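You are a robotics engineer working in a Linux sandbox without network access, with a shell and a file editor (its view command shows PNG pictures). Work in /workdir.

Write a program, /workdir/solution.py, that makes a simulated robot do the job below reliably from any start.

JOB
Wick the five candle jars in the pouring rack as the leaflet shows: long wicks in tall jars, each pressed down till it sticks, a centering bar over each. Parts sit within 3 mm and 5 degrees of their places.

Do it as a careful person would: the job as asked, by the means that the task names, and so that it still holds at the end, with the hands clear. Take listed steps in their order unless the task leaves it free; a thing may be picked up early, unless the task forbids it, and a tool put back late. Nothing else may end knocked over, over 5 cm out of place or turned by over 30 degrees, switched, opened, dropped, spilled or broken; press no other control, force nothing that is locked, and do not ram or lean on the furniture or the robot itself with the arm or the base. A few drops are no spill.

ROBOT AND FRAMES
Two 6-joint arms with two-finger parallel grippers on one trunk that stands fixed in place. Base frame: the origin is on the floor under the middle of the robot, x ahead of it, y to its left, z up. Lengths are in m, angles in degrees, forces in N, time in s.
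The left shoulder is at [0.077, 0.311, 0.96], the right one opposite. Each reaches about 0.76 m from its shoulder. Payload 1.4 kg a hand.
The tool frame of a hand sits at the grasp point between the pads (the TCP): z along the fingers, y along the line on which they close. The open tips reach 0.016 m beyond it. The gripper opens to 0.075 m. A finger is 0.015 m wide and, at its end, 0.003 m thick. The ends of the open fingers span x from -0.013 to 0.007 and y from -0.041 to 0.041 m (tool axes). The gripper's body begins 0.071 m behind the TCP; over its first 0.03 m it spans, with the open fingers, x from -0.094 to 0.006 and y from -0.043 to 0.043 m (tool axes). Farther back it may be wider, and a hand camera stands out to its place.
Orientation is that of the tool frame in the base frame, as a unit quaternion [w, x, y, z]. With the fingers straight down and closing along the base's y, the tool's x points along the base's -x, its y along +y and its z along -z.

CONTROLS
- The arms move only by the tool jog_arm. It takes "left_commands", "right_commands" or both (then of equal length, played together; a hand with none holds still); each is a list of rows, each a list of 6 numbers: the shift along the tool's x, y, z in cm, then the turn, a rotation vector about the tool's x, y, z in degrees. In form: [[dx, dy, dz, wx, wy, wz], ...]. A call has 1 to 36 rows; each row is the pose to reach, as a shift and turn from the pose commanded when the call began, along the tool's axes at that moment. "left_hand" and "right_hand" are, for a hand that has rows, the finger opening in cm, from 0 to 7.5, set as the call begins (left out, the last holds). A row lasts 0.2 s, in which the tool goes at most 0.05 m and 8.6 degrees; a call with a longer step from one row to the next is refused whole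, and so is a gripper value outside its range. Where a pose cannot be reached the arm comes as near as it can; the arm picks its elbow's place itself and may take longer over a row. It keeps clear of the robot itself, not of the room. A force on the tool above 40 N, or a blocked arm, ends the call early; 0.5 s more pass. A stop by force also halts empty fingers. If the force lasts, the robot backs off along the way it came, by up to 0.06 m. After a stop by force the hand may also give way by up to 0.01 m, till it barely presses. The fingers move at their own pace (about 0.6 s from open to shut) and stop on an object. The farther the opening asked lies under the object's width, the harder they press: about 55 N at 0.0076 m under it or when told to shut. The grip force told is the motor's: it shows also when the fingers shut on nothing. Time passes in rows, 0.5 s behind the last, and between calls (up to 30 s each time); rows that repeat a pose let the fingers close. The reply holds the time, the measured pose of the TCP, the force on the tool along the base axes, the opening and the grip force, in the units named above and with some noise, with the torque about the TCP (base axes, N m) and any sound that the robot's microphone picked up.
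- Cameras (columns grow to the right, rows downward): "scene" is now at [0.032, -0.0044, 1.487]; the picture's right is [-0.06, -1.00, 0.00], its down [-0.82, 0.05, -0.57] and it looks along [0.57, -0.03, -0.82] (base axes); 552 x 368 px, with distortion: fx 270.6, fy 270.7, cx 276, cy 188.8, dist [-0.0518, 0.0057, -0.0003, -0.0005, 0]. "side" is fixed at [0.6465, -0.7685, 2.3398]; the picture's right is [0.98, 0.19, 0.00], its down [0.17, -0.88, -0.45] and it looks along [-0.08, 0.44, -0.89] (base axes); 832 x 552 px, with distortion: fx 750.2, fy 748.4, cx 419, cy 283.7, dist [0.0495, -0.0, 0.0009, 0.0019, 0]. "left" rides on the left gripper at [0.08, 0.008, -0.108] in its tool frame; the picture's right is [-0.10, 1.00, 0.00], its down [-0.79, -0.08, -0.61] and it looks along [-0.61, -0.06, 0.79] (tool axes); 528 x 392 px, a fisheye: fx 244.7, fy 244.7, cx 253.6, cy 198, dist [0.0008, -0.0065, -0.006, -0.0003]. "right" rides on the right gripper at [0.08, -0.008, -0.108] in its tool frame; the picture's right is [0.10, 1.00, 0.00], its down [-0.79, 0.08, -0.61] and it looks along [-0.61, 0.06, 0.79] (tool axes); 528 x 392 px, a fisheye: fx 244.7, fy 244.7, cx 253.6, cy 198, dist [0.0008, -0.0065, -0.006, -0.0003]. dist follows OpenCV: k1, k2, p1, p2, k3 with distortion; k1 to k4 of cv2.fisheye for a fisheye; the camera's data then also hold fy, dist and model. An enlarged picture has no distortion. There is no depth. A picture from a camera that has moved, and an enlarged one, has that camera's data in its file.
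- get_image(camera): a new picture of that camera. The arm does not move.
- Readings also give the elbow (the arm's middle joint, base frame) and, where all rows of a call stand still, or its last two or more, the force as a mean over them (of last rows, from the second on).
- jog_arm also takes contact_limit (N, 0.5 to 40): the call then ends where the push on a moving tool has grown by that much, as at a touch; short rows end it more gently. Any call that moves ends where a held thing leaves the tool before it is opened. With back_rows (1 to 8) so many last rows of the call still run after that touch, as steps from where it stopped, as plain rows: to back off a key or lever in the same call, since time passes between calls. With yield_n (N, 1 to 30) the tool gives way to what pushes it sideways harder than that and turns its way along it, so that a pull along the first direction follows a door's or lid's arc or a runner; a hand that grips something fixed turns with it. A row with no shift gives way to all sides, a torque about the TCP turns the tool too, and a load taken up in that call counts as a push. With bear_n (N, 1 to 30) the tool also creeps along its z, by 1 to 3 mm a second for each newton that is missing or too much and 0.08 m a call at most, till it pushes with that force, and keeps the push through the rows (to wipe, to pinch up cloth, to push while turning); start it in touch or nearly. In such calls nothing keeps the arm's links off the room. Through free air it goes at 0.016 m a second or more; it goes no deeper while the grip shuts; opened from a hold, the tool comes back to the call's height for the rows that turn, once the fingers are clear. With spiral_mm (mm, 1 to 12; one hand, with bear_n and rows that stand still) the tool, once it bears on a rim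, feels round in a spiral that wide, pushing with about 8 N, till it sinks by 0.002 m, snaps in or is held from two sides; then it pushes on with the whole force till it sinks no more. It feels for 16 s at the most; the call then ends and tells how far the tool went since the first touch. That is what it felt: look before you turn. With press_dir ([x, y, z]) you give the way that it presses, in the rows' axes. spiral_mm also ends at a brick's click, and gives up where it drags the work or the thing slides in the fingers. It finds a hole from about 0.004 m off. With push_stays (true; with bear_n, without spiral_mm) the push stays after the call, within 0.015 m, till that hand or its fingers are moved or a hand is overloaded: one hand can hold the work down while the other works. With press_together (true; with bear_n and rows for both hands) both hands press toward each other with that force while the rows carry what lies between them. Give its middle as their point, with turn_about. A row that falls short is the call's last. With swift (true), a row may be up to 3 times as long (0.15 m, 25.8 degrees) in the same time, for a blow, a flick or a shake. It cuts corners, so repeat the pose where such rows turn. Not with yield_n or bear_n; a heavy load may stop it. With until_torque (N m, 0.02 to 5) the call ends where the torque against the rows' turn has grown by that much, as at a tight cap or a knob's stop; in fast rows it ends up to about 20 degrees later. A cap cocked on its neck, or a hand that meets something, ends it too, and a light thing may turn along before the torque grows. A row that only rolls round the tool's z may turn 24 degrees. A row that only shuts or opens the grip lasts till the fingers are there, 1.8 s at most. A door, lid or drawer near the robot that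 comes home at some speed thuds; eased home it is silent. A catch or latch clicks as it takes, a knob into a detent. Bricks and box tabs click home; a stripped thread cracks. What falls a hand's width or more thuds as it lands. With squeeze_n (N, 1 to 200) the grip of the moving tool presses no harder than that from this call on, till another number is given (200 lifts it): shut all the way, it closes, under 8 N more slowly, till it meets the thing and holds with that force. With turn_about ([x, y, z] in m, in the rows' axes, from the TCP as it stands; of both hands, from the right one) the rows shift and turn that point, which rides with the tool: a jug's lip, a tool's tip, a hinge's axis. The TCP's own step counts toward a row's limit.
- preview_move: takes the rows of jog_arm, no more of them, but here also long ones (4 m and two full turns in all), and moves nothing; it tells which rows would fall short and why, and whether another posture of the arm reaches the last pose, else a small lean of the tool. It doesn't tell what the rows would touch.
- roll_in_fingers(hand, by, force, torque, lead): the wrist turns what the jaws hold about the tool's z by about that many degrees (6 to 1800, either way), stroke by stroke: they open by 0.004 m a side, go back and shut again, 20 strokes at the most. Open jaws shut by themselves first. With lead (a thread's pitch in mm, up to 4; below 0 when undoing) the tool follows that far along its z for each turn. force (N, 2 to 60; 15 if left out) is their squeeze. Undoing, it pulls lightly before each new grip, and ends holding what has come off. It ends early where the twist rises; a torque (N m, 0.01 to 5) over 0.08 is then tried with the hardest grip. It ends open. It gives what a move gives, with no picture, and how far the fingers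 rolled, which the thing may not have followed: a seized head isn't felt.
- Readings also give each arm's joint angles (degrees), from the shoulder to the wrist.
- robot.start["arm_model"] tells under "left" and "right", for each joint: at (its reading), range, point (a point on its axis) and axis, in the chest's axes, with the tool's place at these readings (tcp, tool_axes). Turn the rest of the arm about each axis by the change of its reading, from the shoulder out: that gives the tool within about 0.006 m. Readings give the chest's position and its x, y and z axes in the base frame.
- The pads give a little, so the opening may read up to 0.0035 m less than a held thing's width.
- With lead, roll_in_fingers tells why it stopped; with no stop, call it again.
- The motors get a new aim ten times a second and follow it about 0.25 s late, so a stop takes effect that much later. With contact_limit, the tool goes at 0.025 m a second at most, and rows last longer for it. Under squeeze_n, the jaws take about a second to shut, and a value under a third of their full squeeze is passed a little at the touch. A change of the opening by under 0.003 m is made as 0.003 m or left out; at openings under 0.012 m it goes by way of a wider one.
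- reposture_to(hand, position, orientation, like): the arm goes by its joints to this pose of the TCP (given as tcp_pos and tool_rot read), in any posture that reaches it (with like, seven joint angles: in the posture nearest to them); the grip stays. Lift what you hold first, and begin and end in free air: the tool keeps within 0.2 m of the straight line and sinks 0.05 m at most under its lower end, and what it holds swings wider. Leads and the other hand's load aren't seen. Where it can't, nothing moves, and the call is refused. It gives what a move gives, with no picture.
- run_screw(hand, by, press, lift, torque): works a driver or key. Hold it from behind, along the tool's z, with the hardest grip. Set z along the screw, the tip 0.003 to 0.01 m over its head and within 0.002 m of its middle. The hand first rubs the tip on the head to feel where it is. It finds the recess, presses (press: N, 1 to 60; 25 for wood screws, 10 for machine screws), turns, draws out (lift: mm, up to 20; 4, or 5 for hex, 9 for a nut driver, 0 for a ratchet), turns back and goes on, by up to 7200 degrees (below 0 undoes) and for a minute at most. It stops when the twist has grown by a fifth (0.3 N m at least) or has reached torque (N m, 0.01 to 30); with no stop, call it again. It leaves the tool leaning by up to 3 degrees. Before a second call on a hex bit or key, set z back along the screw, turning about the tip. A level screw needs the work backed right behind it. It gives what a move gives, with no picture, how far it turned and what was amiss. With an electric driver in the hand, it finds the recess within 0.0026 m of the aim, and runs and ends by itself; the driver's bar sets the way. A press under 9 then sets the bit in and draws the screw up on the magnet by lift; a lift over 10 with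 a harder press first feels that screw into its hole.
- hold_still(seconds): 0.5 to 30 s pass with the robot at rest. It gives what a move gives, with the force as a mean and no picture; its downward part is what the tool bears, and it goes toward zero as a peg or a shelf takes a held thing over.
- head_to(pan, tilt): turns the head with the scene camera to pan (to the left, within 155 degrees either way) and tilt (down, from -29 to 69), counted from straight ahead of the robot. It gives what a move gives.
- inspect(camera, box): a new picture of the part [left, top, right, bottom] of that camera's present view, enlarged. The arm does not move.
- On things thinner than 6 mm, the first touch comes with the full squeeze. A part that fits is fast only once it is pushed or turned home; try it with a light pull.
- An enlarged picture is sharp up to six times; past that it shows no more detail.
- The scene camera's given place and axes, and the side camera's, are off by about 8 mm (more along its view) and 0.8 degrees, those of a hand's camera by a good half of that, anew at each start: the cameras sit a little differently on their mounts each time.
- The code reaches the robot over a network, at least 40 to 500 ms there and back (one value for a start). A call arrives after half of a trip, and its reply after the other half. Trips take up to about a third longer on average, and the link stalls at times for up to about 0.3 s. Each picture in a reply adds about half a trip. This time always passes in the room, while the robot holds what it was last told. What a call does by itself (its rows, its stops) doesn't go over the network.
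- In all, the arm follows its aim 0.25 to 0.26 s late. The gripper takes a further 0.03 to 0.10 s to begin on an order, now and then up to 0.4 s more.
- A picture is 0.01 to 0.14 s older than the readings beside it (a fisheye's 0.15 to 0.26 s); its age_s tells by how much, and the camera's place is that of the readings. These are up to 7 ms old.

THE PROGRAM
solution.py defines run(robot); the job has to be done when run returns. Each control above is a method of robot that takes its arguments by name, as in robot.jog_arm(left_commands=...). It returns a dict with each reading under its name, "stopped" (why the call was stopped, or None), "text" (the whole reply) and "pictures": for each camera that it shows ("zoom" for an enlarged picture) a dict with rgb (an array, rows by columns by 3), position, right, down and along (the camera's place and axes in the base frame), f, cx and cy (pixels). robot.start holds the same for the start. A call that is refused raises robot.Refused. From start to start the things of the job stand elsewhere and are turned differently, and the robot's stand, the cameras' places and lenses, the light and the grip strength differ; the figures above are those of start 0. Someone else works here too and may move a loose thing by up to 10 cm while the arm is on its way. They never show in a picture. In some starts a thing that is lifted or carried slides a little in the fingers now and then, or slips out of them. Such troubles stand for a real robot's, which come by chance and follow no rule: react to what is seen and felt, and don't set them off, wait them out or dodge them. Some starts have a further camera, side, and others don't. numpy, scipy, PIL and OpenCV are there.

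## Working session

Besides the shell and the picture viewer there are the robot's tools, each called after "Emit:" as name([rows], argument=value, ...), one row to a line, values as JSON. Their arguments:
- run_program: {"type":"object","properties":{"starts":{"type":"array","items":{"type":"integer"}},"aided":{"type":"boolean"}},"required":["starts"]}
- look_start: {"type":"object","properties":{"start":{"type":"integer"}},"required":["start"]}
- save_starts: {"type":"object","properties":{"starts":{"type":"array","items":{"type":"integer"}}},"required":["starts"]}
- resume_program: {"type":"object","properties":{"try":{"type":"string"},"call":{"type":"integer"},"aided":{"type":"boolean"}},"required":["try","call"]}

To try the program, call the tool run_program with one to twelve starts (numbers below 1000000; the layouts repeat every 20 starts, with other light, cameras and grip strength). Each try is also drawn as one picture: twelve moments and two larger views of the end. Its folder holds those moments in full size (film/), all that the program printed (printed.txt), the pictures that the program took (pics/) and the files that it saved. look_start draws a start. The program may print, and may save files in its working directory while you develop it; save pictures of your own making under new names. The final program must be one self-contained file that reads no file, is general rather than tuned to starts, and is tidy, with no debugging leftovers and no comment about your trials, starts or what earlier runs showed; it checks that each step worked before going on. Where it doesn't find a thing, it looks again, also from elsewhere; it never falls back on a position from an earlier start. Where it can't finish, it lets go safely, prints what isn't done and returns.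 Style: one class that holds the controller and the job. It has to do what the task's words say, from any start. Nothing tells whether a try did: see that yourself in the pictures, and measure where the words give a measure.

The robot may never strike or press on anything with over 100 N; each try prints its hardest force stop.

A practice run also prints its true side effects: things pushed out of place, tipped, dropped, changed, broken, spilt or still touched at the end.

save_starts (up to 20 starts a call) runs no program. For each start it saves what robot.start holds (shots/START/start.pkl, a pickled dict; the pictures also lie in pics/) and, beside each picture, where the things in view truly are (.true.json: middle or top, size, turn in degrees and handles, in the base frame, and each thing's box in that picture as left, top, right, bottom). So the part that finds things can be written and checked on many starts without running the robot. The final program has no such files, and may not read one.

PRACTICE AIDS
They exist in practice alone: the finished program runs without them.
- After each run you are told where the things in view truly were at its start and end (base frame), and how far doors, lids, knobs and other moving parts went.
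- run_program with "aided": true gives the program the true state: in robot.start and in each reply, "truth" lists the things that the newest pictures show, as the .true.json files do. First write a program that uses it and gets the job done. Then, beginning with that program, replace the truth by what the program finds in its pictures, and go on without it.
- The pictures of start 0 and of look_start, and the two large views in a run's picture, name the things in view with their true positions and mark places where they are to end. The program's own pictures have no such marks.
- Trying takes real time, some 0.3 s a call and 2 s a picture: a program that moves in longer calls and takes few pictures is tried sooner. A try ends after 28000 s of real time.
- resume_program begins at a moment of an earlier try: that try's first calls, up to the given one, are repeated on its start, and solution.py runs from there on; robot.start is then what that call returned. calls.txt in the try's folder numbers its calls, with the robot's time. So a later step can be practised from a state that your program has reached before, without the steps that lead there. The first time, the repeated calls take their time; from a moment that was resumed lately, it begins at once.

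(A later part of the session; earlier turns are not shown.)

Emit:
run_program(starts=[1275,1122,1323,1344,1365,1390,1413,1434,1456,1478,1502])

```text
start 1275: the program ran to its end; ended at 1456 s after 852 calls; force stops 0; side effects: none; picture: runs/023_start1275/film.png
truly, at the start (base frame, m): pouring rack middle [0.445, -0.08, 0.76], turned -90.0 degrees; short candle jar middle [0.302, 0.229, 0.774], turned 90.0 degrees; centering bar middle [0.328, -0.432, 0.756], turned 3.0 degrees; tall candle jar middle [0.399, 0.354, 0.772], turned 21.0 degrees; centering bar middle [0.283, -0.333, 0.756], turned -122.0 degrees; short candle jar middle [0.529, 0.028, 0.775], turned -20.0 degrees; centering bar middle [0.406, -0.405, 0.757], turned -123.0 degrees; tall candle jar middle [0.362, 0.163, 0.783], turned 79.0 degrees; centering bar middle [0.53, -0.426, 0.757], turned -124.0 degrees; short candle jar middle [0.283, 0.354, 0.763], turned -161.0 degrees; centering bar middle [0.24, -0.138, 0.756], turned -77.0 degrees; short wick middle [0.305, 0.07, 0.787], turned -90.0 degrees; long wick middle [0.305, -0.095, 0.796], turned -90.0 degrees; short wick middle [0.305, 0.015, 0.787], turned -90.0 degrees; long wick middle [0.305, -0.15, 0.796], turned -90.0 degrees; short wick middle [0.305, -0.04, 0.787], turned -90.0 degrees
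truly, at the end (base frame, m): pouring rack middle [0.445, -0.08, 0.76], turned -90.0 degrees; short candle jar middle [0.446, 0.076, 0.782], turned -85.0 degrees; centering bar middle [0.445, 0.076, 0.808], turned 180.0 degrees; tall candle jar middle [0.445, -0.002, 0.791], turned -180.0 degrees; centering bar middle [0.445, -0.235, 0.808], turned 0.0 degrees; short candle jar middle [0.445, -0.236, 0.782], turned -59.0 degrees; centering bar middle [0.444, -0.08, 0.808], turned 0.0 degrees; tall candle jar middle [0.445, -0.158, 0.791], turned 70.0 degrees; centering bar middle [0.445, -0.001, 0.826], turned 180.0 degrees; short candle jar middle [0.445, -0.08, 0.782], turned -97.0 degrees; centering bar middle [0.445, -0.159, 0.826], turned 180.0 degrees; short wick middle [0.446, 0.076, 0.8], turned 131.0 degrees; long wick middle [0.445, -0.158, 0.809], turned 139.0 degrees; short wick middle [0.445, -0.08, 0.8], turned -144.0 degrees; long wick middle [0.445, -0.002, 0.809], turned 41.0 degrees; short wick middle [0.445, -0.236, 0.8], turned 43.0 degrees
the short jar is not where it was
the short jar is in place at ring 1
the short jar is in place at ring 3
the short jar is in place at ring 5
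the tall jar is in place at ring 2
the tall jar is in place at ring 4
the short wick is in place at ring 1
the short wick is in place at ring 3
the short wick is in place at ring 5
the tall wick is in place at ring 2
the tall wick is in place at ring 4
the bar is in place at ring 1
the bar is in place at ring 3
the bar is in place at ring 5
the bar is in place at ring 2
the bar is in place at ring 4
All five jars are wicked and have their bars.

start 1122: the program ran to its end; ended at 2518 s after 1377 calls; force stops 0; side effects: none; picture: runs/023_start1122/film.png
truly, at the start (base frame, m): pouring rack middle [0.495, -0.08, 0.76], turned -90.0 degrees; short candle jar middle [0.634, 0.22, 0.77], turned -124.0 degrees; centering bar middle [0.554, -0.425, 0.757], turned -42.0 degrees; tall candle jar middle [0.281, 0.247, 0.783], turned 139.0 degrees; centering bar middle [0.472, -0.356, 0.757], turned -143.0 degrees; short candle jar middle [0.466, 0.193, 0.774], turned -106.0 degrees; centering bar middle [0.404, -0.434, 0.757], turned -160.0 degrees; tall candle jar middle [0.279, 0.02, 0.783], turned -77.0 degrees; centering bar middle [0.393, -0.353, 0.756], turned 115.0 degrees; short candle jar middle [0.453, 0.337, 0.763], turned 115.0 degrees; centering bar middle [0.319, -0.27, 0.756], turned 61.0 degrees; short wick middle [0.355, 0.07, 0.787], turned -90.0 degrees; long wick middle [0.355, -0.095, 0.796], turned -90.0 degrees; short wick middle [0.355, 0.015, 0.787], turned -90.0 degrees; long wick middle [0.355, -0.15, 0.796], turned -90.0 degrees; short wick middle [0.355, -0.04, 0.787], turned -90.0 degrees
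truly, at the end (base frame, m): pouring rack middle [0.495, -0.08, 0.76], turned -90.0 degrees; short candle jar middle [0.495, 0.076, 0.782], turned -138.0 degrees; centering bar middle [0.554, -0.425, 0.757], turned -42.0 degrees; tall candle jar middle [0.495, -0.002, 0.791], turned 31.0 degrees; centering bar middle [0.496, 0.076, 0.808], turned 180.0 degrees; short candle jar middle [0.494, -0.237, 0.782], turned 167.0 degrees; centering bar middle [0.493, -0.159, 0.826], turned 0.0 degrees; tall candle jar middle [0.494, -0.159, 0.791], turned -131.0 degrees; centering bar middle [0.494, -0.237, 0.808], turned -180.0 degrees; short candle jar middle [0.494, -0.08, 0.782], turned 114.0 degrees; centering bar middle [0.494, -0.079, 0.808], turned -180.0 degrees; short wick middle [0.495, 0.076, 0.8], turned 64.0 degrees; long wick middle [0.484, -0.009, 0.809], turned 13.0 degrees; short wick middle [0.494, -0.237, 0.8], turned 70.0 degrees; long wick middle [0.494, -0.159, 0.809], turned -19.0 degrees; short wick middle [0.494, -0.08, 0.8], turned 155.0 degrees
the short jar is in place at ring 1
the short jar is in place at ring 3
the short jar is in place at ring 5
the tall jar is in place at ring 2
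the tall jar is in place at ring 4
the short wick is in place at ring 1
the short wick is in place at ring 3
the short wick is in place at ring 5
the tall wick is in place at ring 2
the tall wick doesn't go into its place
the tall wick is not as it should be
a tall wick was not found
a tall wick was not found
the bar is in place at ring 1
the bar is in place at ring 3
the bar is in place at ring 5
the bar is in place at ring 2
a tall wick was not found
Not done: wick at ring 4, bar at ring 4

start 1323: the program ran to its end; ended at 2452 s after 1238 calls; force stops 0; side effects: none; picture: runs/023_start1323/film.png
truly, at the start (base frame, m): pouring rack middle [0.534, 0.04, 0.761], turned 85.0 degrees; short candle jar middle [0.556, 0.496, 0.763], turned 56.0 degrees; centering bar middle [0.415, -0.176, 0.757], turned -47.0 degrees; tall candle jar middle [0.567, 0.416, 0.784], turned 178.0 degrees; centering bar middle [0.297, -0.24, 0.756], turned 123.0 degrees; short candle jar middle [0.286, 0.217, 0.774], turned -152.0 degrees; centering bar middle [0.41, -0.281, 0.757], turned -151.0 degrees; tall candle jar middle [0.406, 0.316, 0.783], turned -127.0 degrees; centering bar middle [0.519, -0.236, 0.757], turned 113.0 degrees; short candle jar middle [0.331, 0.475, 0.763], turned 25.0 degrees; centering bar middle [0.324, -0.131, 0.756], turned 48.0 degrees; short wick middle [0.355, 0.22, 0.787], turned -90.0 degrees; long wick middle [0.355, 0.055, 0.796], turned -90.0 degrees; short wick middle [0.355, 0.165, 0.787], turned -90.0 degrees; long wick middle [0.355, 0.0, 0.796], turned -90.0 degrees; short wick middle [0.355, 0.11, 0.787], turned -90.0 degrees
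truly, at the end (base frame, m): pouring rack middle [0.535, 0.04, 0.761], turned 85.0 degrees; short candle jar middle [0.55, 0.196, 0.783], turned 32.0 degrees; centering bar middle [0.534, 0.042, 0.808], turned -5.0 degrees; tall candle jar middle [0.542, 0.119, 0.792], turned 15.0 degrees; centering bar middle [0.542, 0.119, 0.826], turned 175.0 degrees; short candle jar middle [0.534, 0.041, 0.783], turned -169.0 degrees; centering bar middle [0.55, 0.197, 0.808], turned -6.0 degrees; tall candle jar middle [0.527, -0.037, 0.792], turned -83.0 degrees; centering bar middle [0.527, -0.036, 0.826], turned 175.0 degrees; short candle jar middle [0.52, -0.115, 0.782], turned -87.0 degrees; centering bar middle [0.52, -0.115, 0.808], turned 175.0 degrees; short wick middle [0.55, 0.196, 0.801], turned -40.0 degrees; long wick middle [0.527, -0.037, 0.81], turned 145.0 degrees; short wick middle [0.534, 0.041, 0.801], turned -46.0 degrees; long wick middle [0.542, 0.119, 0.81], turned 87.0 degrees; short wick middle [0.52, -0.115, 0.801], turned -126.0 degrees
the short jar is in place at ring 1
the short jar is in place at ring 3
the short jar is in place at ring 5
the tall jar is not where it was
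the tall jar is in place at ring 2
the tall jar doesn't sit well
the tall jar is in place at ring 4
the short wick is in place at ring 1
the short wick is in place at ring 3
the short wick is in place at ring 5
the tall wick is in place at ring 2
the tall wick is in place at ring 4
the bar is in place at ring 1
the bar is in place at ring 3
the bar is in place at ring 5
the bar is in place at ring 2
the bar is in place at ring 4
All five jars are wicked and have their bars.

start 1344: the program ran to its end; ended at 2298 s after 1216 calls; force stops 0; side effects: none; picture: runs/023_start1344/film.png
truly, at the start (base frame, m): pouring rack middle [0.495, 0.07, 0.76], turned -90.0 degrees; short candle jar middle [0.586, 0.467, 0.77], turned 34.0 degrees; centering bar middle [0.497, -0.259, 0.757], turned -18.0 degrees; tall candle jar middle [0.256, 0.424, 0.779], turned -128.0 degrees; centering bar middle [0.493, -0.184, 0.757], turned -115.0 degrees; short candle jar middle [0.511, 0.348, 0.774], turned -91.0 degrees; centering bar middle [0.414, -0.256, 0.757], turned -172.0 degrees; tall candle jar middle [0.286, 0.202, 0.783], turned -10.0 degrees; centering bar middle [0.361, -0.176, 0.756], turned -84.0 degrees; short candle jar middle [0.371, 0.435, 0.774], turned 6.0 degrees; centering bar middle [0.27, 0.071, 0.752], turned 115.0 degrees; short wick middle [0.355, 0.22, 0.787], turned -90.0 degrees; long wick middle [0.355, 0.055, 0.796], turned -90.0 degrees; short wick middle [0.355, 0.165, 0.787], turned -90.0 degrees; long wick middle [0.355, 0.0, 0.796], turned -90.0 degrees; short wick middle [0.355, 0.11, 0.787], turned -90.0 degrees
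truly, at the end (base frame, m): pouring rack middle [0.495, 0.07, 0.76], turned -90.0 degrees; short candle jar middle [0.495, 0.226, 0.782], turned -115.0 degrees; centering bar middle [0.495, -0.009, 0.826], turned 0.0 degrees; tall candle jar middle [0.494, -0.009, 0.791], turned -56.0 degrees; centering bar middle [0.493, 0.226, 0.808], turned -180.0 degrees; short candle jar middle [0.494, -0.087, 0.782], turned -125.0 degrees; centering bar middle [0.493, 0.147, 0.826], turned -180.0 degrees; tall candle jar middle [0.494, 0.148, 0.791], turned -75.0 degrees; centering bar middle [0.495, -0.087, 0.808], turned -180.0 degrees; short candle jar middle [0.494, 0.07, 0.782], turned 132.0 degrees; centering bar middle [0.494, 0.07, 0.808], turned -179.0 degrees; short wick middle [0.494, 0.07, 0.8], turned -146.0 degrees; long wick middle [0.494, -0.009, 0.809], turned -109.0 degrees; short wick middle [0.494, 0.226, 0.8], turned 19.0 degrees; long wick middle [0.494, 0.148, 0.809], turned 140.0 degrees; short wick middle [0.494, -0.087, 0.8], turned -121.0 degrees
the short jar is in place at ring 1
the short jar is in place at ring 3
the short jar is in place at ring 5
the tall jar is in place at ring 2
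the tall jar doesn't sit well
the tall jar slipped out of the right hand
no hand can bring a tall jar to its place
no hand can bring a tall jar to its place
the tall jar is in place at ring 4
the short wick is in place at ring 1
the short wick is in place at ring 3
the short wick is in place at ring 5
the tall wick is in place at ring 2
the tall wick is in place at ring 4
the bar is in place at ring 1
the bar is in place at ring 3
the bar is in place at ring 5
the bar is in place at ring 2
the bar is in place at ring 4
All five jars are wicked and have their bars.

start 1365: the program ran to its end; ended at 2557 s after 1229 calls; force stops 0; side effects: none; picture: runs/023_start1365/film.png
truly, at the start (base frame, m): pouring rack middle [0.595, 0.07, 0.76], turned -90.0 degrees; short candle jar middle [0.373, 0.433, 0.773], turned -95.0 degrees; centering bar middle [0.643, -0.198, 0.757], turned -38.0 degrees; tall candle jar middle [0.489, 0.38, 0.783], turned -36.0 degrees; centering bar middle [0.597, -0.262, 0.757], turned -34.0 degrees; short candle jar middle [0.645, 0.329, 0.775], turned -54.0 degrees; centering bar middle [0.412, -0.203, 0.756], turned -92.0 degrees; tall candle jar middle [0.354, 0.196, 0.779], turned 109.0 degrees; centering bar middle [0.51, -0.25, 0.757], turned 84.0 degrees; short candle jar middle [0.518, 0.476, 0.763], turned 155.0 degrees; centering bar middle [0.511, -0.135, 0.757], turned -105.0 degrees; short wick middle [0.455, 0.22, 0.787], turned -90.0 degrees; long wick middle [0.455, 0.055, 0.796], turned -90.0 degrees; short wick middle [0.455, 0.165, 0.787], turned -90.0 degrees; long wick middle [0.455, 0.0, 0.796], turned -90.0 degrees; short wick middle [0.455, 0.11, 0.787], turned -90.0 degrees
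truly, at the end (base frame, m): pouring rack middle [0.597, 0.071, 0.76], turned -90.0 degrees; short candle jar middle [0.598, -0.084, 0.782], turned -156.0 degrees; centering bar middle [0.598, 0.149, 0.826], turned 0.0 degrees; tall candle jar middle [0.597, 0.149, 0.791], turned -51.0 degrees; centering bar middle [0.598, -0.006, 0.826], turned 0.0 degrees; short candle jar middle [0.597, 0.227, 0.782], turned -86.0 degrees; centering bar middle [0.598, 0.071, 0.808], turned 0.0 degrees; tall candle jar middle [0.598, -0.007, 0.791], turned 35.0 degrees; centering bar middle [0.598, 0.227, 0.808], turned 180.0 degrees; short candle jar middle [0.597, 0.071, 0.782], turned 23.0 degrees; centering bar middle [0.598, -0.084, 0.808], turned 180.0 degrees; short wick middle [0.597, 0.227, 0.8], turned -145.0 degrees; long wick middle [0.597, 0.149, 0.809], turned 4.0 degrees; short wick middle [0.597, 0.071, 0.8], turned 0.0 degrees; long wick middle [0.597, -0.007, 0.809], turned -89.0 degrees; short wick middle [0.598, -0.084, 0.8], turned -91.0 degrees
the short jar is in place at ring 1
the short jar is in place at ring 3
the short jar is in place at ring 5
the tall jar is in place at ring 2
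the tall jar is not as it should be
the tall jar is in place at ring 4
the short wick is in place at ring 1
the short wick is in place at ring 3
the short wick is in place at ring 5
the tall wick is in place at ring 2
the tall wick is in place at ring 4
the bar is in place at ring 1
the bar is in place at ring 3
the bar is in place at ring 5
the bar is in place at ring 2
the bar is in place at ring 4
All five jars are wicked and have their bars.

start 1390: the program ran to its end; ended at 2226 s after 1266 calls; force stops 0; side effects: none; picture: runs/023_start1390/film.png
truly, at the start (base frame, m): pouring rack middle [0.445, -0.03, 0.76], turned -90.0 degrees; short candle jar middle [0.52, 0.273, 0.775], turned -4.0 degrees; centering bar middle [0.509, -0.351, 0.757], turned 116.0 degrees; tall candle jar middle [0.454, 0.374, 0.778], turned 43.0 degrees; centering bar middle [0.46, -0.268, 0.757], turned -135.0 degrees; short candle jar middle [0.208, 0.188, 0.77], turned -103.0 degrees; centering bar middle [0.37, -0.32, 0.757], turned -90.0 degrees; tall candle jar middle [0.247, 0.068, 0.783], turned 81.0 degrees; centering bar middle [0.263, -0.326, 0.756], turned -163.0 degrees; short candle jar middle [0.236, 0.347, 0.774], turned -15.0 degrees; centering bar middle [0.378, 0.12, 0.757], turned 79.0 degrees; short wick middle [0.305, 0.12, 0.787], turned -90.0 degrees; long wick middle [0.305, -0.045, 0.796], turned -90.0 degrees; short wick middle [0.305, 0.065, 0.787], turned -90.0 degrees; long wick middle [0.305, -0.1, 0.796], turned -90.0 degrees; short wick middle [0.305, 0.01, 0.787], turned -90.0 degrees
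truly, at the end (base frame, m): pouring rack middle [0.445, -0.03, 0.76], turned -90.0 degrees; short candle jar middle [0.445, -0.186, 0.782], turned -25.0 degrees; centering bar middle [0.444, 0.127, 0.808], turned -180.0 degrees; tall candle jar middle [0.444, -0.109, 0.791], turned -89.0 degrees; centering bar middle [0.444, -0.108, 0.826], turned 0.0 degrees; short candle jar middle [0.444, 0.126, 0.782], turned -68.0 degrees; centering bar middle [0.444, -0.186, 0.808], turned 0.0 degrees; tall candle jar middle [0.444, 0.049, 0.791], turned 164.0 degrees; centering bar middle [0.263, -0.326, 0.756], turned -163.0 degrees; short candle jar middle [0.444, -0.03, 0.782], turned -93.0 degrees; centering bar middle [0.443, -0.031, 0.808], turned 0.0 degrees; short wick middle [0.444, 0.126, 0.8], turned -110.0 degrees; long wick middle [0.331, 0.002, 0.755], turned 130.0 degrees; short wick middle [0.444, -0.03, 0.8], turned 20.0 degrees; long wick middle [0.444, -0.109, 0.809], turned -94.0 degrees; short wick middle [0.445, -0.186, 0.8], turned -49.0 degrees
the short jar is in place at ring 1
the short jar is in place at ring 3
the right hand doesn't get to its place
the short jar doesn't sit well
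the short jar is in place at ring 5
the tall jar is in place at ring 2
the tall jar doesn't sit well
the tall jar is in place at ring 4
the short wick is in place at ring 1
the short wick is in place at ring 3
the short wick is in place at ring 5
the tall wick is in place at ring 2
no hand can bring a tall wick to its place
no hand can bring a tall wick to its place
no hand can bring a tall wick to its place
no hand can bring a tall wick to its place
no hand can bring a tall wick to its place
no hand can bring a tall wick to its place
no hand can bring a tall wick to its place
the bar is in place at ring 1
the bar is in place at ring 3
the short jar is not as it should be
the bar is in place at ring 5
the bar is in place at ring 2
Not done: wick at ring 4, bar at ring 4

start 1413: the program ran to its end; ended at 2089 s after 1197 calls; force stops 0; side effects: none; picture: runs/023_start1413/film.png
truly, at the start (base frame, m): pouring rack middle [0.445, 0.02, 0.76], turned -90.0 degrees; short candle jar middle [0.395, 0.391, 0.774], turned 93.0 degrees; centering bar middle [0.483, -0.255, 0.757], turned -99.0 degrees; tall candle jar middle [0.283, 0.449, 0.772], turned -91.0 degrees; centering bar middle [0.381, -0.322, 0.757], turned 20.0 degrees; short candle jar middle [0.415, 0.284, 0.774], turned -25.0 degrees; centering bar middle [0.373, -0.223, 0.757], turned 146.0 degrees; tall candle jar middle [0.239, 0.136, 0.783], turned 87.0 degrees; centering bar middle [0.292, -0.331, 0.756], turned 23.0 degrees; short candle jar middle [0.503, 0.426, 0.769], turned 88.0 degrees; centering bar middle [0.22, -0.27, 0.753], turned -66.0 degrees; short wick middle [0.305, 0.17, 0.787], turned -90.0 degrees; long wick middle [0.305, 0.005, 0.796],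 turned -90.0 degrees; short wick middle [0.305, 0.115, 0.787], turned -90.0 degrees; long wick middle [0.305, -0.05, 0.796], turned -90.0 degrees; short wick middle [0.305, 0.06, 0.787], turned -90.0 degrees
truly, at the end (base frame, m): pouring rack middle [0.445, 0.02, 0.76], turned -90.0 degrees; short candle jar middle [0.444, 0.02, 0.782], turned -150.0 degrees; centering bar middle [0.443, 0.021, 0.808], turned 0.0 degrees; tall candle jar middle [0.444, -0.057, 0.791], turned -71.0 degrees; centering bar middle [0.444, 0.177, 0.808], turned -179.0 degrees; short candle jar middle [0.444, 0.177, 0.782], turned -160.0 degrees; centering bar middle [0.444, -0.135, 0.808], turned -180.0 degrees; tall candle jar middle [0.444, 0.098, 0.791], turned -177.0 degrees; centering bar middle [0.444, -0.057, 0.826], turned -180.0 degrees; short candle jar middle [0.444, -0.135, 0.782], turned -47.0 degrees; centering bar middle [0.443, 0.099, 0.826], turned -180.0 degrees; short wick middle [0.444, 0.02, 0.8], turned -109.0 degrees; long wick middle [0.444, -0.057, 0.809], turned -121.0 degrees; short wick middle [0.444, 0.177, 0.8], turned -71.0 degrees; long wick middle [0.444, 0.098, 0.809], turned -24.0 degrees; short wick middle [0.444, -0.135, 0.8], turned -152.0 degrees
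the short jar is in place at ring 1
the short jar is in place at ring 3
the short jar doesn't sit well
the short jar is in place at ring 5
the tall jar is in place at ring 2
the tall jar is in place at ring 4
the short wick is in place at ring 1
the short wick is in place at ring 3
the short wick is in place at ring 5
the tall wick is in place at ring 2
the tall wick can't be put down as it is held
the tall wick is in place at ring 4
the bar is in place at ring 1
the bar is in place at ring 3
the bar is in place at ring 5
the bar is in place at ring 2
the bar is in place at ring 4
All five jars are wicked and have their bars.

start 1434: the program ran to its end; ended at 1744 s after 1115 calls; force stops 0; side effects: none; picture: runs/023_start1434/film.png
truly, at the start (base frame, m): pouring rack middle [0.513, 0.001, 0.76], turned 73.0 degrees; short candle jar middle [0.394, 0.449, 0.763], turned 92.0 degrees; centering bar middle [0.559, -0.244, 0.757], turned -88.0 degrees; tall candle jar middle [0.489, 0.452, 0.772], turned 41.0 degrees; centering bar middle [0.441, -0.301, 0.757], turned -170.0 degrees; short candle jar middle [0.292, 0.118, 0.774], turned -157.0 degrees; centering bar middle [0.299, -0.334, 0.756], turned -15.0 degrees; tall candle jar middle [0.554, 0.29, 0.784], turned 156.0 degrees; centering bar middle [0.581, -0.313, 0.757], turned -150.0 degrees; short candle jar middle [0.417, 0.372, 0.774], turned -104.0 degrees; centering bar middle [0.279, -0.253, 0.753], turned -148.0 degrees; short wick middle [0.355, 0.17, 0.787], turned -90.0 degrees; long wick middle [0.355, 0.005, 0.796], turned -90.0 degrees; short wick middle [0.355, 0.115, 0.787], turned -90.0 degrees; long wick middle [0.355, -0.05, 0.796], turned -90.0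 degrees; short wick middle [0.355, 0.06, 0.787], turned -90.0 degrees
truly, at the end (base frame, m): pouring rack middle [0.513, 0.001, 0.76], turned 73.0 degrees; short candle jar middle [0.558, 0.151, 0.783], turned 118.0 degrees; centering bar middle [0.513, 0.002, 0.808], turned -17.0 degrees; tall candle jar middle [0.535, 0.076, 0.792], turned 172.0 degrees; centering bar middle [0.467, -0.148, 0.808], turned 163.0 degrees; short candle jar middle [0.467, -0.148, 0.782], turned -174.0 degrees; centering bar middle [0.559, 0.151, 0.808], turned -17.0 degrees; tall candle jar middle [0.49, -0.073, 0.791], turned 93.0 degrees; centering bar middle [0.536, 0.077, 0.826], turned 163.0 degrees; short candle jar middle [0.513, 0.001, 0.782], turned -150.0 degrees; centering bar middle [0.489, -0.073, 0.826], turned -17.0 degrees; short wick middle [0.558, 0.151, 0.801], turned 3.0 degrees; long wick middle [0.49, -0.073, 0.809], turned -170.0 degrees; short wick middle [0.513, 0.001, 0.801], turned -167.0 degrees; long wick middle [0.535, 0.076, 0.81], turned 9.0 degrees; short wick middle [0.467, -0.148, 0.8], turned 30.0 degrees
the short jar is in place at ring 1
the short jar is in place at ring 3
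the short jar doesn't sit well
the short jar is in place at ring 5
the tall jar is in place at ring 2
the tall jar is in place at ring 4
the short wick is in place at ring 1
the short wick is in place at ring 3
the short wick is in place at ring 5
the tall wick is in place at ring 2
the tall wick is in place at ring 4
the bar is in place at ring 1
the bar is in place at ring 3
the bar is in place at ring 5
the bar is in place at ring 2
the bar is in place at ring 4
All five jars are wicked and have their bars.

start 1456: the program ran to its end; ended at 1890 s after 1273 calls; force stops 0; side effects: none; picture: runs/023_start1456/film.png
truly, at the start (base frame, m): pouring rack middle [0.595, 0.02, 0.76], turned -90.0 degrees; short candle jar middle [0.658, 0.415, 0.77], turned -57.0 degrees; centering bar middle [0.663, -0.223, 0.757], turned 37.0 degrees; tall candle jar middle [0.468, 0.35, 0.783], turned 170.0 degrees; centering bar middle [0.42, -0.299, 0.756], turned -89.0 degrees; short candle jar middle [0.681, 0.029, 0.775], turned 125.0 degrees; centering bar middle [0.625, -0.303, 0.757], turned 21.0 degrees; tall candle jar middle [0.482, 0.269, 0.783], turned -139.0 degrees; centering bar middle [0.554, -0.237, 0.757], turned -122.0 degrees; short candle jar middle [0.46, 0.438, 0.763], turned 47.0 degrees; centering bar middle [0.414, -0.021, 0.756], turned 71.0 degrees; short wick middle [0.455, 0.17, 0.787], turned -90.0 degrees; long wick middle [0.455, 0.005, 0.796], turned -90.0 degrees; short wick middle [0.455, 0.115, 0.787], turned -90.0 degrees; long wick middle [0.455, -0.05, 0.796], turned -90.0 degrees; short wick middle [0.455, 0.06, 0.787], turned -90.0 degrees
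truly, at the end (base frame, m): pouring rack middle [0.595, 0.02, 0.76], turned -90.0 degrees; short candle jar middle [0.594, 0.176, 0.782], turned 176.0 degrees; centering bar middle [0.595, 0.098, 0.826], turned 0.0 degrees; tall candle jar middle [0.595, -0.058, 0.791], turned 105.0 degrees; centering bar middle [0.595, 0.176, 0.808], turned -180.0 degrees; short candle jar middle [0.597, -0.137, 0.782], turned 97.0 degrees; centering bar middle [0.595, -0.058, 0.826], turned 0.0 degrees; tall candle jar middle [0.594, 0.098, 0.791], turned -23.0 degrees; centering bar middle [0.596, -0.136, 0.808], turned -180.0 degrees; short candle jar middle [0.595, 0.02, 0.782], turned 70.0 degrees; centering bar middle [0.595, 0.019, 0.808], turned 180.0 degrees; short wick middle [0.594, 0.176, 0.8], turned 5.0 degrees; long wick middle [0.595, -0.058, 0.809], turned -164.0 degrees; short wick middle [0.595, 0.02, 0.8], turned -9.0 degrees; long wick middle [0.594, 0.098, 0.809], turned -90.0 degrees; short wick middle [0.597, -0.137, 0.8], turned -77.0 degrees
the short jar slipped out of the left hand
the short jar is in place at ring 1
the short jar is in place at ring 3
no hand can bring a short jar to its place
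the short jar is not where it was
the short jar is in place at ring 5
the tall jar is in place at ring 2
the tall jar doesn't sit well
the tall jar is in place at ring 4
the short wick is in place at ring 1
the short wick is in place at ring 3
the short wick is in place at ring 5
the tall wick is in place at ring 2
the tall wick is in place at ring 4
the bar is in place at ring 1
the bar is in place at ring 3
the bar is not where it was
the bar is in place at ring 5
the bar is in place at ring 2
the bar is in place at ring 4
All five jars are wicked and have their bars.

start 1478: the program ran to its end; ended at 2432 s after 1331 calls; force stops 1, the hardest at 40 N; side effects: none; picture: runs/023_start1478/film.png
truly, at the start (base frame, m): pouring rack middle [0.545, -0.08, 0.76], turned -90.0 degrees; short candle jar middle [0.679, 0.265, 0.77], turned -85.0 degrees; centering bar middle [0.351, -0.385, 0.756], turned 127.0 degrees; tall candle jar middle [0.362, 0.285, 0.783], turned -93.0 degrees; centering bar middle [0.557, -0.33, 0.757], turned 103.0 degrees; short candle jar middle [0.328, 0.154, 0.774], turned -126.0 degrees; centering bar middle [0.545, -0.405, 0.757], turned 38.0 degrees; tall candle jar middle [0.431, 0.174, 0.783], turned -90.0 degrees; centering bar middle [0.427, -0.417, 0.756], turned -62.0 degrees; short candle jar middle [0.444, 0.352, 0.763], turned -73.0 degrees; centering bar middle [0.317, -0.306, 0.752], turned -121.0 degrees; short wick middle [0.405, 0.07, 0.787], turned -90.0 degrees; long wick middle [0.405, -0.095, 0.796], turned -90.0 degrees; short wick middle [0.405, 0.015, 0.787], turned -90.0 degrees; long wick middle [0.405, -0.15, 0.796], turned -90.0 degrees; short wick middle [0.405, -0.04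, 0.787], turned -90.0 degrees
truly, at the end (base frame, m): pouring rack middle [0.545, -0.08, 0.76], turned -90.0 degrees; short candle jar middle [0.546, 0.077, 0.782], turned -176.0 degrees; centering bar middle [0.545, -0.08, 0.808], turned -1.0 degrees; tall candle jar middle [0.545, -0.001, 0.791], turned -38.0 degrees; centering bar middle [0.546, -0.001, 0.826], turned 0.0 degrees; short candle jar middle [0.545, -0.237, 0.782], turned -179.0 degrees; centering bar middle [0.544, -0.158, 0.826], turned -1.0 degrees; tall candle jar middle [0.545, -0.158, 0.791], turned -131.0 degrees; centering bar middle [0.546, 0.077, 0.808], turned 180.0 degrees; short candle jar middle [0.546, -0.08, 0.782], turned -74.0 degrees; centering bar middle [0.544, -0.237, 0.808], turned 180.0 degrees; short wick middle [0.545, 0.077, 0.8], turned 10.0 degrees; long wick middle [0.545, -0.158, 0.809], turned -55.0 degrees; short wick middle [0.546, -0.08, 0.8], turned -132.0 degrees; long wick middle [0.545, -0.001, 0.809], turned -41.0 degrees; short wick middle [0.545, -0.237, 0.8], turned 26.0 degrees
the short jar is in place at ring 1
the short jar is in place at ring 3
the short jar doesn't sit well
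the short jar is in place at ring 5
the tall jar is in place at ring 2
the tall jar is in place at ring 4
the short wick is in place at ring 1
the short wick is in place at ring 3
the short wick is in place at ring 5
the tall wick is in place at ring 2
the right arm was stopped: stopped in row 1 (right hand): the force on the tool passed its limit at 40 N (the readings are from after the stop); the commanded pose is now the measured one
the tall jar at ring 4 is out of place
the tall jar is in place at ring 4
the tall wick is in place at ring 4
the bar is in place at ring 1
the bar is in place at ring 3
the bar is in place at ring 5
the bar is in place at ring 2
the right hand doesn't get to its place
the bar is in place at ring 4
All five jars are wicked and have their bars.

start 1502: the program ran to its end; ended at 1374 s after 874 calls; force stops 0; side effects: none; picture: runs/023_start1502/film.png
truly, at the start (base frame, m): pouring rack middle [0.495, -0.08, 0.76], turned -90.0 degrees; short candle jar middle [0.634, 0.22, 0.77], turned -124.0 degrees; centering bar middle [0.554, -0.425, 0.757], turned -42.0 degrees; tall candle jar middle [0.281, 0.247, 0.783], turned 139.0 degrees; centering bar middle [0.472, -0.356, 0.757], turned -143.0 degrees; short candle jar middle [0.466, 0.193, 0.774], turned -106.0 degrees; centering bar middle [0.404, -0.434, 0.757], turned -160.0 degrees; tall candle jar middle [0.279, 0.02, 0.783], turned -77.0 degrees; centering bar middle [0.393, -0.353, 0.756], turned 115.0 degrees; short candle jar middle [0.453, 0.337, 0.763], turned 115.0 degrees; centering bar middle [0.319, -0.27, 0.756], turned 61.0 degrees; short wick middle [0.355, 0.07, 0.787], turned -90.0 degrees; long wick middle [0.355, -0.095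, 0.796], turned -90.0 degrees; short wick middle [0.355, 0.015, 0.787], turned -90.0 degrees; long wick middle [0.355, -0.15, 0.796], turned -90.0 degrees; short wick middle [0.355, -0.04, 0.787], turned -90.0 degrees
truly, at the end (base frame, m): pouring rack middle [0.495, -0.08, 0.76], turned -90.0 degrees; short candle jar middle [0.495, 0.076, 0.782], turned -156.0 degrees; centering bar middle [0.494, -0.002, 0.826], turned 0.0 degrees; tall candle jar middle [0.495, -0.003, 0.791], turned 37.0 degrees; centering bar middle [0.495, 0.075, 0.808], turned -180.0 degrees; short candle jar middle [0.495, -0.237, 0.782], turned 136.0 degrees; centering bar middle [0.494, -0.159, 0.826], turned 0.0 degrees; tall candle jar middle [0.495, -0.159, 0.791], turned -123.0 degrees; centering bar middle [0.494, -0.079, 0.808], turned 180.0 degrees; short candle jar middle [0.494, -0.08, 0.782], turned 136.0 degrees; centering bar middle [0.494, -0.237, 0.808], turned 180.0 degrees; short wick middle [0.495, 0.076, 0.8], turned 152.0 degrees; long wick middle [0.495, -0.002, 0.809], turned 41.0 degrees; short wick middle [0.494, -0.08, 0.8], turned -90.0 degrees; long wick middle [0.495, -0.159, 0.809], turned -20.0 degrees; short wick middle [0.495, -0.237, 0.8], turned -71.0 degrees
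the short jar is in place at ring 1
the short jar is in place at ring 3
the short jar is in place at ring 5
the tall jar is in place at ring 2
the tall jar is in place at ring 4
the short wick is in place at ring 1
the short wick is in place at ring 3
the short wick is in place at ring 5
the tall wick is in place at ring 2
the tall wick is in place at ring 4
the bar is in place at ring 1
the bar is in place at ring 3
the bar is in place at ring 5
the bar is in place at ring 2
the bar is in place at ring 4
All five jars are wicked and have their bars.
```

```bash
cd /workdir; grep -n "^FILL wick 3\|^FAILURE" runs/023_start1122/out.txt; n=$(grep -n "^FILL wick 3" runs/023_start1122/out.txt | head -1 | cut -d: -f1); sed -n "$n,\$p" runs/023_start1122/out.txt | grep -v "^      err\|rack:" | cut -c1-190 | sed -n '1,4p;28,105p'
```

```text
1276:FILL wick 3 [1809s t903]
1657:FAILURE ('wick', 3) RuntimeError("the tall wick doesn't go into its place") insert:2205 < fill:2245 < work:2343
1724:FILL wick 3 [2435s t1154]
2024:FAILURE ('wick', 3) RuntimeError('the tall wick is not as it should be') watch:2036 < insert:2209 < fill:2245 < work:2343
FILL wick 3 [1809s t903]
  PLAN right tall wick at (351.0 -90.7 750.1) t0.1 y146.4 cost 0.6 width 3 tool (347.3 -86.7 834.1) head-49 lean-25 side0  0s
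  PICK  [1809s t903]
  TRAVEL right (347.3 -86.8 879.1) head-49 lean-25 side0 [1809s t903]
  PARK left [1833s t924]
    jog left n18  t929 at (293.5 439.3 969.8) lag (3.5 -0.5 -0.2) (-0.1 -0.1 -0.4) F (3.2 1.7 1.5) w 0.0747 
    jog right n5  t931 at (346.4 -88.1 927.1) lag (-0.4 0.3 -2.9) (-0.1 0.1 0.2) F (-2.8 -1.8 -1.1) w 0.0019 
    jog right n14  t934 at (483.8 -0.3 933.9) lag (-1.4 -0.3 4.0) (-0.1 -0.5 -0.1) F (-2.7 -2.0 -0.9) w 0.0019 
    jog right n2  t935 at (485.5 1.2 931.4) lag (0.4 0.8 6.7) (0.2 -0.8 -0.2) F (0.5 -0.2 0.5) w 0.0019 
    view 158 right f515 grain 0.016 call 523
      tall jar: True q0.70/s3/v0.75 d (0.1 -0.3 -0.0) (-0.0 0.0 -0.0) now (491.5 1.9 757.7) t0.2 y74.3
      tall wick: True q0.79/s12/v0.75 d (-0.4 -0.2 -0.3) (0.5 -1.4 0.0) now (492.9 4.2 847.8) t2.2 y-150.3
  POST_WATCH tall wick rise 78.0 0.0600 [1850s t935]
    jog left n26  t943 at (437.6 179.7 937.5) lag (0.9 2.3 0.9) (0.5 0.1 0.5) F (-0.7 0.3 -0.2) w 0.0747 
    view 159 left f699 grain 0.018 call 526
      tall jar: True q0.76/s12/v0.65 d (-0.2 -0.2 -0.0) (-0.0 0.1 0.0) now (491.3 1.7 757.7) t0.2 y74.4
      tall wick: True q0.77/s4/v0.78 d (0.7 0.2 -0.7) (-0.1 0.1 -0.0) now (492.9 4.1 846.8) t2.0 y-150.3
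    view 160 right f522 grain 0.016 call 527
      tall jar: True q0.70/s0/v0.75 d (0.0 0.0 0.0) (-0.0 0.0 -0.0) now (491.3 1.7 757.7) t0.3 y74.4
      tall wick: True q0.76/s3/v0.75 d (-0.0 0.0 -0.0) (0.1 -0.0 0.0) now (493.1 3.9 846.6) t2.1 y-150.3
  SEAT_PART tall wick rise 78.0 3 0.0030 0 [1865s t943]
  SINK tall wick rise 78.0 0.0100 0.0100 0.0015 [1865s t943]
    jog right n4  t946 at (487.2 1.3 917.7) lag (0.4 0.9 1.9) (0.1 -0.4 -0.3) F (-2.3 -2.1 0.1) w 0.0019 
    jog right n4  t948 at (486.6 0.4 907.7) lag (0.3 0.5 1.8) (-0.1 -0.3 -0.3) F (1.7 0.7 0.8) w 0.0019 
    jog right n4  t949 at (485.8 -0.1 895.8) lag (-0.4 -0.1 -0.2) (-0.4 -0.0 -0.3) F (-3.6 -2.3 -0.4) w 0.0019 
    jog right n2  t950 at (486.8 0.7 895.8) lag (0.0 0.2 -0.2) (-0.2 -0.2 0.0) F (1.1 1.2 0.0) w 0.0019 
    jog right n3  t952 at (486.8 0.4 885.9) lag (0.1 0.1 -0.1) (-0.2 -0.2 0.1) F (0.9 0.4 0.9) w 0.0019 
    jog right n3  t953 at (486.9 0.4 878.5) lag (0.3 0.0 2.6) (-0.1 -0.3 0.2) F (0.6 0.7 0.4) w 0.0019 
    jog right n3  t954 at (487.2 0.9 870.7) lag (0.7 0.5 4.8) (0.2 -0.4 0.2) F (0.6 0.9 1.3) w 0.0019 
    jog right n3  t955 at (486.6 0.2 860.2) lag (0.5 0.3 4.2) (0.2 -0.3 0.3) F (-0.3 0.1 0.4) w 0.0019 
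    jog right n2  t956 at (486.1 0.1 855.5) lag (-0.0 0.3 1.6) (-0.0 0.1 0.2) F (-2.4 -2.1 -1.0) w 0.0019 
  -> sink True risen 7.5
    view 161 left f1033 grain 0.018 call 537
      tall jar: True q0.76/s10/v0.63 d (0.0 0.1 0.0) (0.1 -0.0 -0.0) now (491.3 1.8 757.7) t0.2 y74.4
      tall wick: None q0.69/s0/v0.13 d (0.0 0.0 0.0) (0.0 0.0 0.0) now (490.1 1.3 771.3) t0.5 y-150.2
    view 162 right f722 grain 0.016 call 538
      tall jar: True q0.69/s1/v0.68 d (0.1 -0.0 0.0) (-0.0 0.0 -0.0) now (491.4 1.7 757.7) t0.2 y74.4
      tall wick: True q0.66/s2/v0.18 q0.86/s8/v0.28 d (-1.8 -0.6 -3.3) (1.7 -5.1 -0.0) now (488.6 1.1 767.6) t5.0 y-150.1
  SINK tall wick rise 5.8 -0.0000 0.0040 0.0012 [1884s t956]
    jog right n4  t959 at (497.5 4.2 855.4) lag (1.1 1.0 2.3) (0.2 -0.7 -0.0) F (-3.2 -1.8 -0.5) w 0.0019 
    jog right n2  t960 at (496.0 4.2 855.3) lag (0.6 1.4 2.1) (0.1 -0.2 0.0) F (5.8 4.8 0.7) w 0.0019 
    jog right n2  t962 at (496.4 2.6 849.9) lag (0.8 0.0 0.6) (0.1 -0.1 0.0) F (1.9 2.3 -0.7) w 0.0019 
  -> sink True risen -1.3
  PRESS_HOME tall wick rise -2.0 [1891s t962]
  BEAR_DOWN tall wick rise -2.0  [1891s t962]
    jog right n6  t963 at (494.9 3.3 847.0) lag (10.6 7.4 18.8) (2.0 -3.1 -0.0) F (-2.4 -1.6 2.1) w 0.0019 
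  BEAR_DOWN tall wick rise 0.0  [1898s t963]
    jog right n6  t965 at (494.4 3.7 845.0) lag (22.4 15.5 38.8) (4.4 -6.4 -0.1) F (1.8 1.0 10.0) w 0.0019 
    slid 0.3
  BEAR_DOWN tall wick rise 0.0  [1905s t965]
    jog right n5  t967 at (493.8 3.5 843.9) lag (32.3 22.0 54.8) (6.0 -8.9 -0.2) F (-1.7 -1.0 11.3) w 0.0019 
  BEAR_DOWN tall wick rise 0.0  [1911s t967]
    jog right n4  t968 at (493.3 3.6 843.2) lag (39.9 27.3 66.0) (7.3 -10.8 -0.1) F (0.5 0.8 15.9) w 0.0019 
  BEAR_DOWN tall wick rise 0.0  [1916s t968]
    jog right n4  t970 at (492.0 3.6 842.4) lag (47.0 32.7 76.7) (8.6 -12.9 -0.1) F (-0.3 0.4 18.1) w 0.0019 
  BEAR_DOWN tall wick rise 0.0  [1921s t970]
    jog right n4  t971 at (491.6 2.7 841.1) lag (55.2 37.3 86.6) (9.9 -14.9 -0.1) F (0.7 0.7 21.2) w 0.0019 
  BEAR_DOWN tall wick rise 0.0  [1927s t971]
    jog right n4  t973 at (490.2 2.4 838.9) lag (62.7 42.7 94.8) (11.1 -16.5 -0.1) F (-1.8 -1.0 23.0) w 0.0019 
    slid 0.6
  BEAR_DOWN tall wick rise 0.0  [1933s t973]
    jog right n4  t974 at (489.5 3.0 837.9) lag (71.1 49.4 104.4) (12.4 -18.5 -0.1) F (0.0 -0.4 26.2) w 0.0019 
    slid 0.1
  BEAR_DOWN tall wick rise 0.0  [1938s t974]
    jog right n22  t979 at (495.6 3.1 848.6) lag (1.0 0.8 0.4) (0.3 0.1 -0.1) F (-1.6 -1.4 -0.3) w 0.0019 
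    slid 0.6
  -> press_home None risen -1.0
  STICKS tall wick rise 0.0 3 [1959s t979]
    jog right n2  t980 at (497.5 3.8 851.2) lag (-0.4 -0.6 -3.2) (-0.1 0.7 -0.0) F (-1.0 -0.4 -1.7) w 0.0019 
    jog right n2  t981 at (498.9 4.7 852.6) lag (-0.2 -0.3 -4.0) (-0.1 0.4 -0.1) F (1.6 1.5 -1.2) w 0.0019 
    jog right n2  t982 at (499.8 5.2 855.1) lag (-0.3 -0.5 -3.9) (-0.3 0.3 -0.1) F (1.2 0.2 -0.9) w 0.0019 
    view 163 left f1052 grain 0.018 call 554
      tall jar: True q0.81/s1/v0.64 d (0.5 0.1 -0.2) (0.6 0.0 -0.0) now (491.9 1.8 757.5) t0.6 y74.4
      tall wick: None - d (0.0 0.0 0.0) (0.0 -0.0 0.0) now (496.1 4.1 769.1) t0.9 y-150.4
    view 164 right f714 grain 0.017 call 555
      tall jar: True q0.86/s4/v0.72 d (-0.3 0.5 0.4) (-0.5 -0.1 0.0) now (491.6 2.4 758.0) t0.2 y74.4
      tall wick: True q0.75/s2/v0.34 q0.76/s1/v0.37 d (-0.1 0.1 0.1) (0.2 0.0 0.0) now (496.7 4.2 768.8) t1.2 y-150.4
  SINK tall wick rise 5.0 -0.0150 0.0040 [1971s t982]
    jog right n3  t986 at (497.4 3.7 854.9) lag (1.4 -0.2 4.3) (0.4 -0.3 -0.1) F (-0.9 -1.7 0.1) w 0.0019 
    jog right n2  t987 at (497.5 3.9 850.9) lag (1.5 0.0 4.3) (0.2 -0.2 -0.0) F (-0.4 -1.0 0.6) w 0.0019 
    jog right n2  t988 at (497.4 3.4 849.0) lag (1.4 -0.5 6.3) (0.2 -0.2 -0.1) F (-2.2 -1.1 1.7) w 0.0019 
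    jog right n2  t989 at (497.0 3.9 847.8) lag (1.0 0.0 9.1) (0.3 -0.2 -0.0) F (0.9 1.0 4.6) w 0.0019 
```

```bash
cd /workdir; ls; ls src; wc -l src/*; ls runs | tail -30
```

```text
dev
main.py
pics
runs
shots
solution.py
src
src_020
src_021
src_022
start0
v
a_head.py
b_vision.py
c_filter.py
d_track.py
e_move.py
f_find.py
g_plan.py
h_handle.py
i_job.py
   566 src/a_head.py
   167 src/b_vision.py
   317 src/c_filter.py
   115 src/d_track.py
   244 src/e_move.py
   359 src/f_find.py
   178 src/g_plan.py
   287 src/h_handle.py
   142 src/i_job.py
  2375 total
021_start905
021_start918
021_start936
021_start943
021_start964
021_start971
021_start994
022_start1080
022_start1101
022_start1122
022_start1146
022_start1167
022_start1188
022_start1209
022_start1231
022_start1252
022_start1275
022_start1297
022_start1319
023_start1122
023_start1275
023_start1323
023_start1344
023_start1365
023_start1390
023_start1413
023_start1434
023_start1456
023_start1478
023_start1502
```

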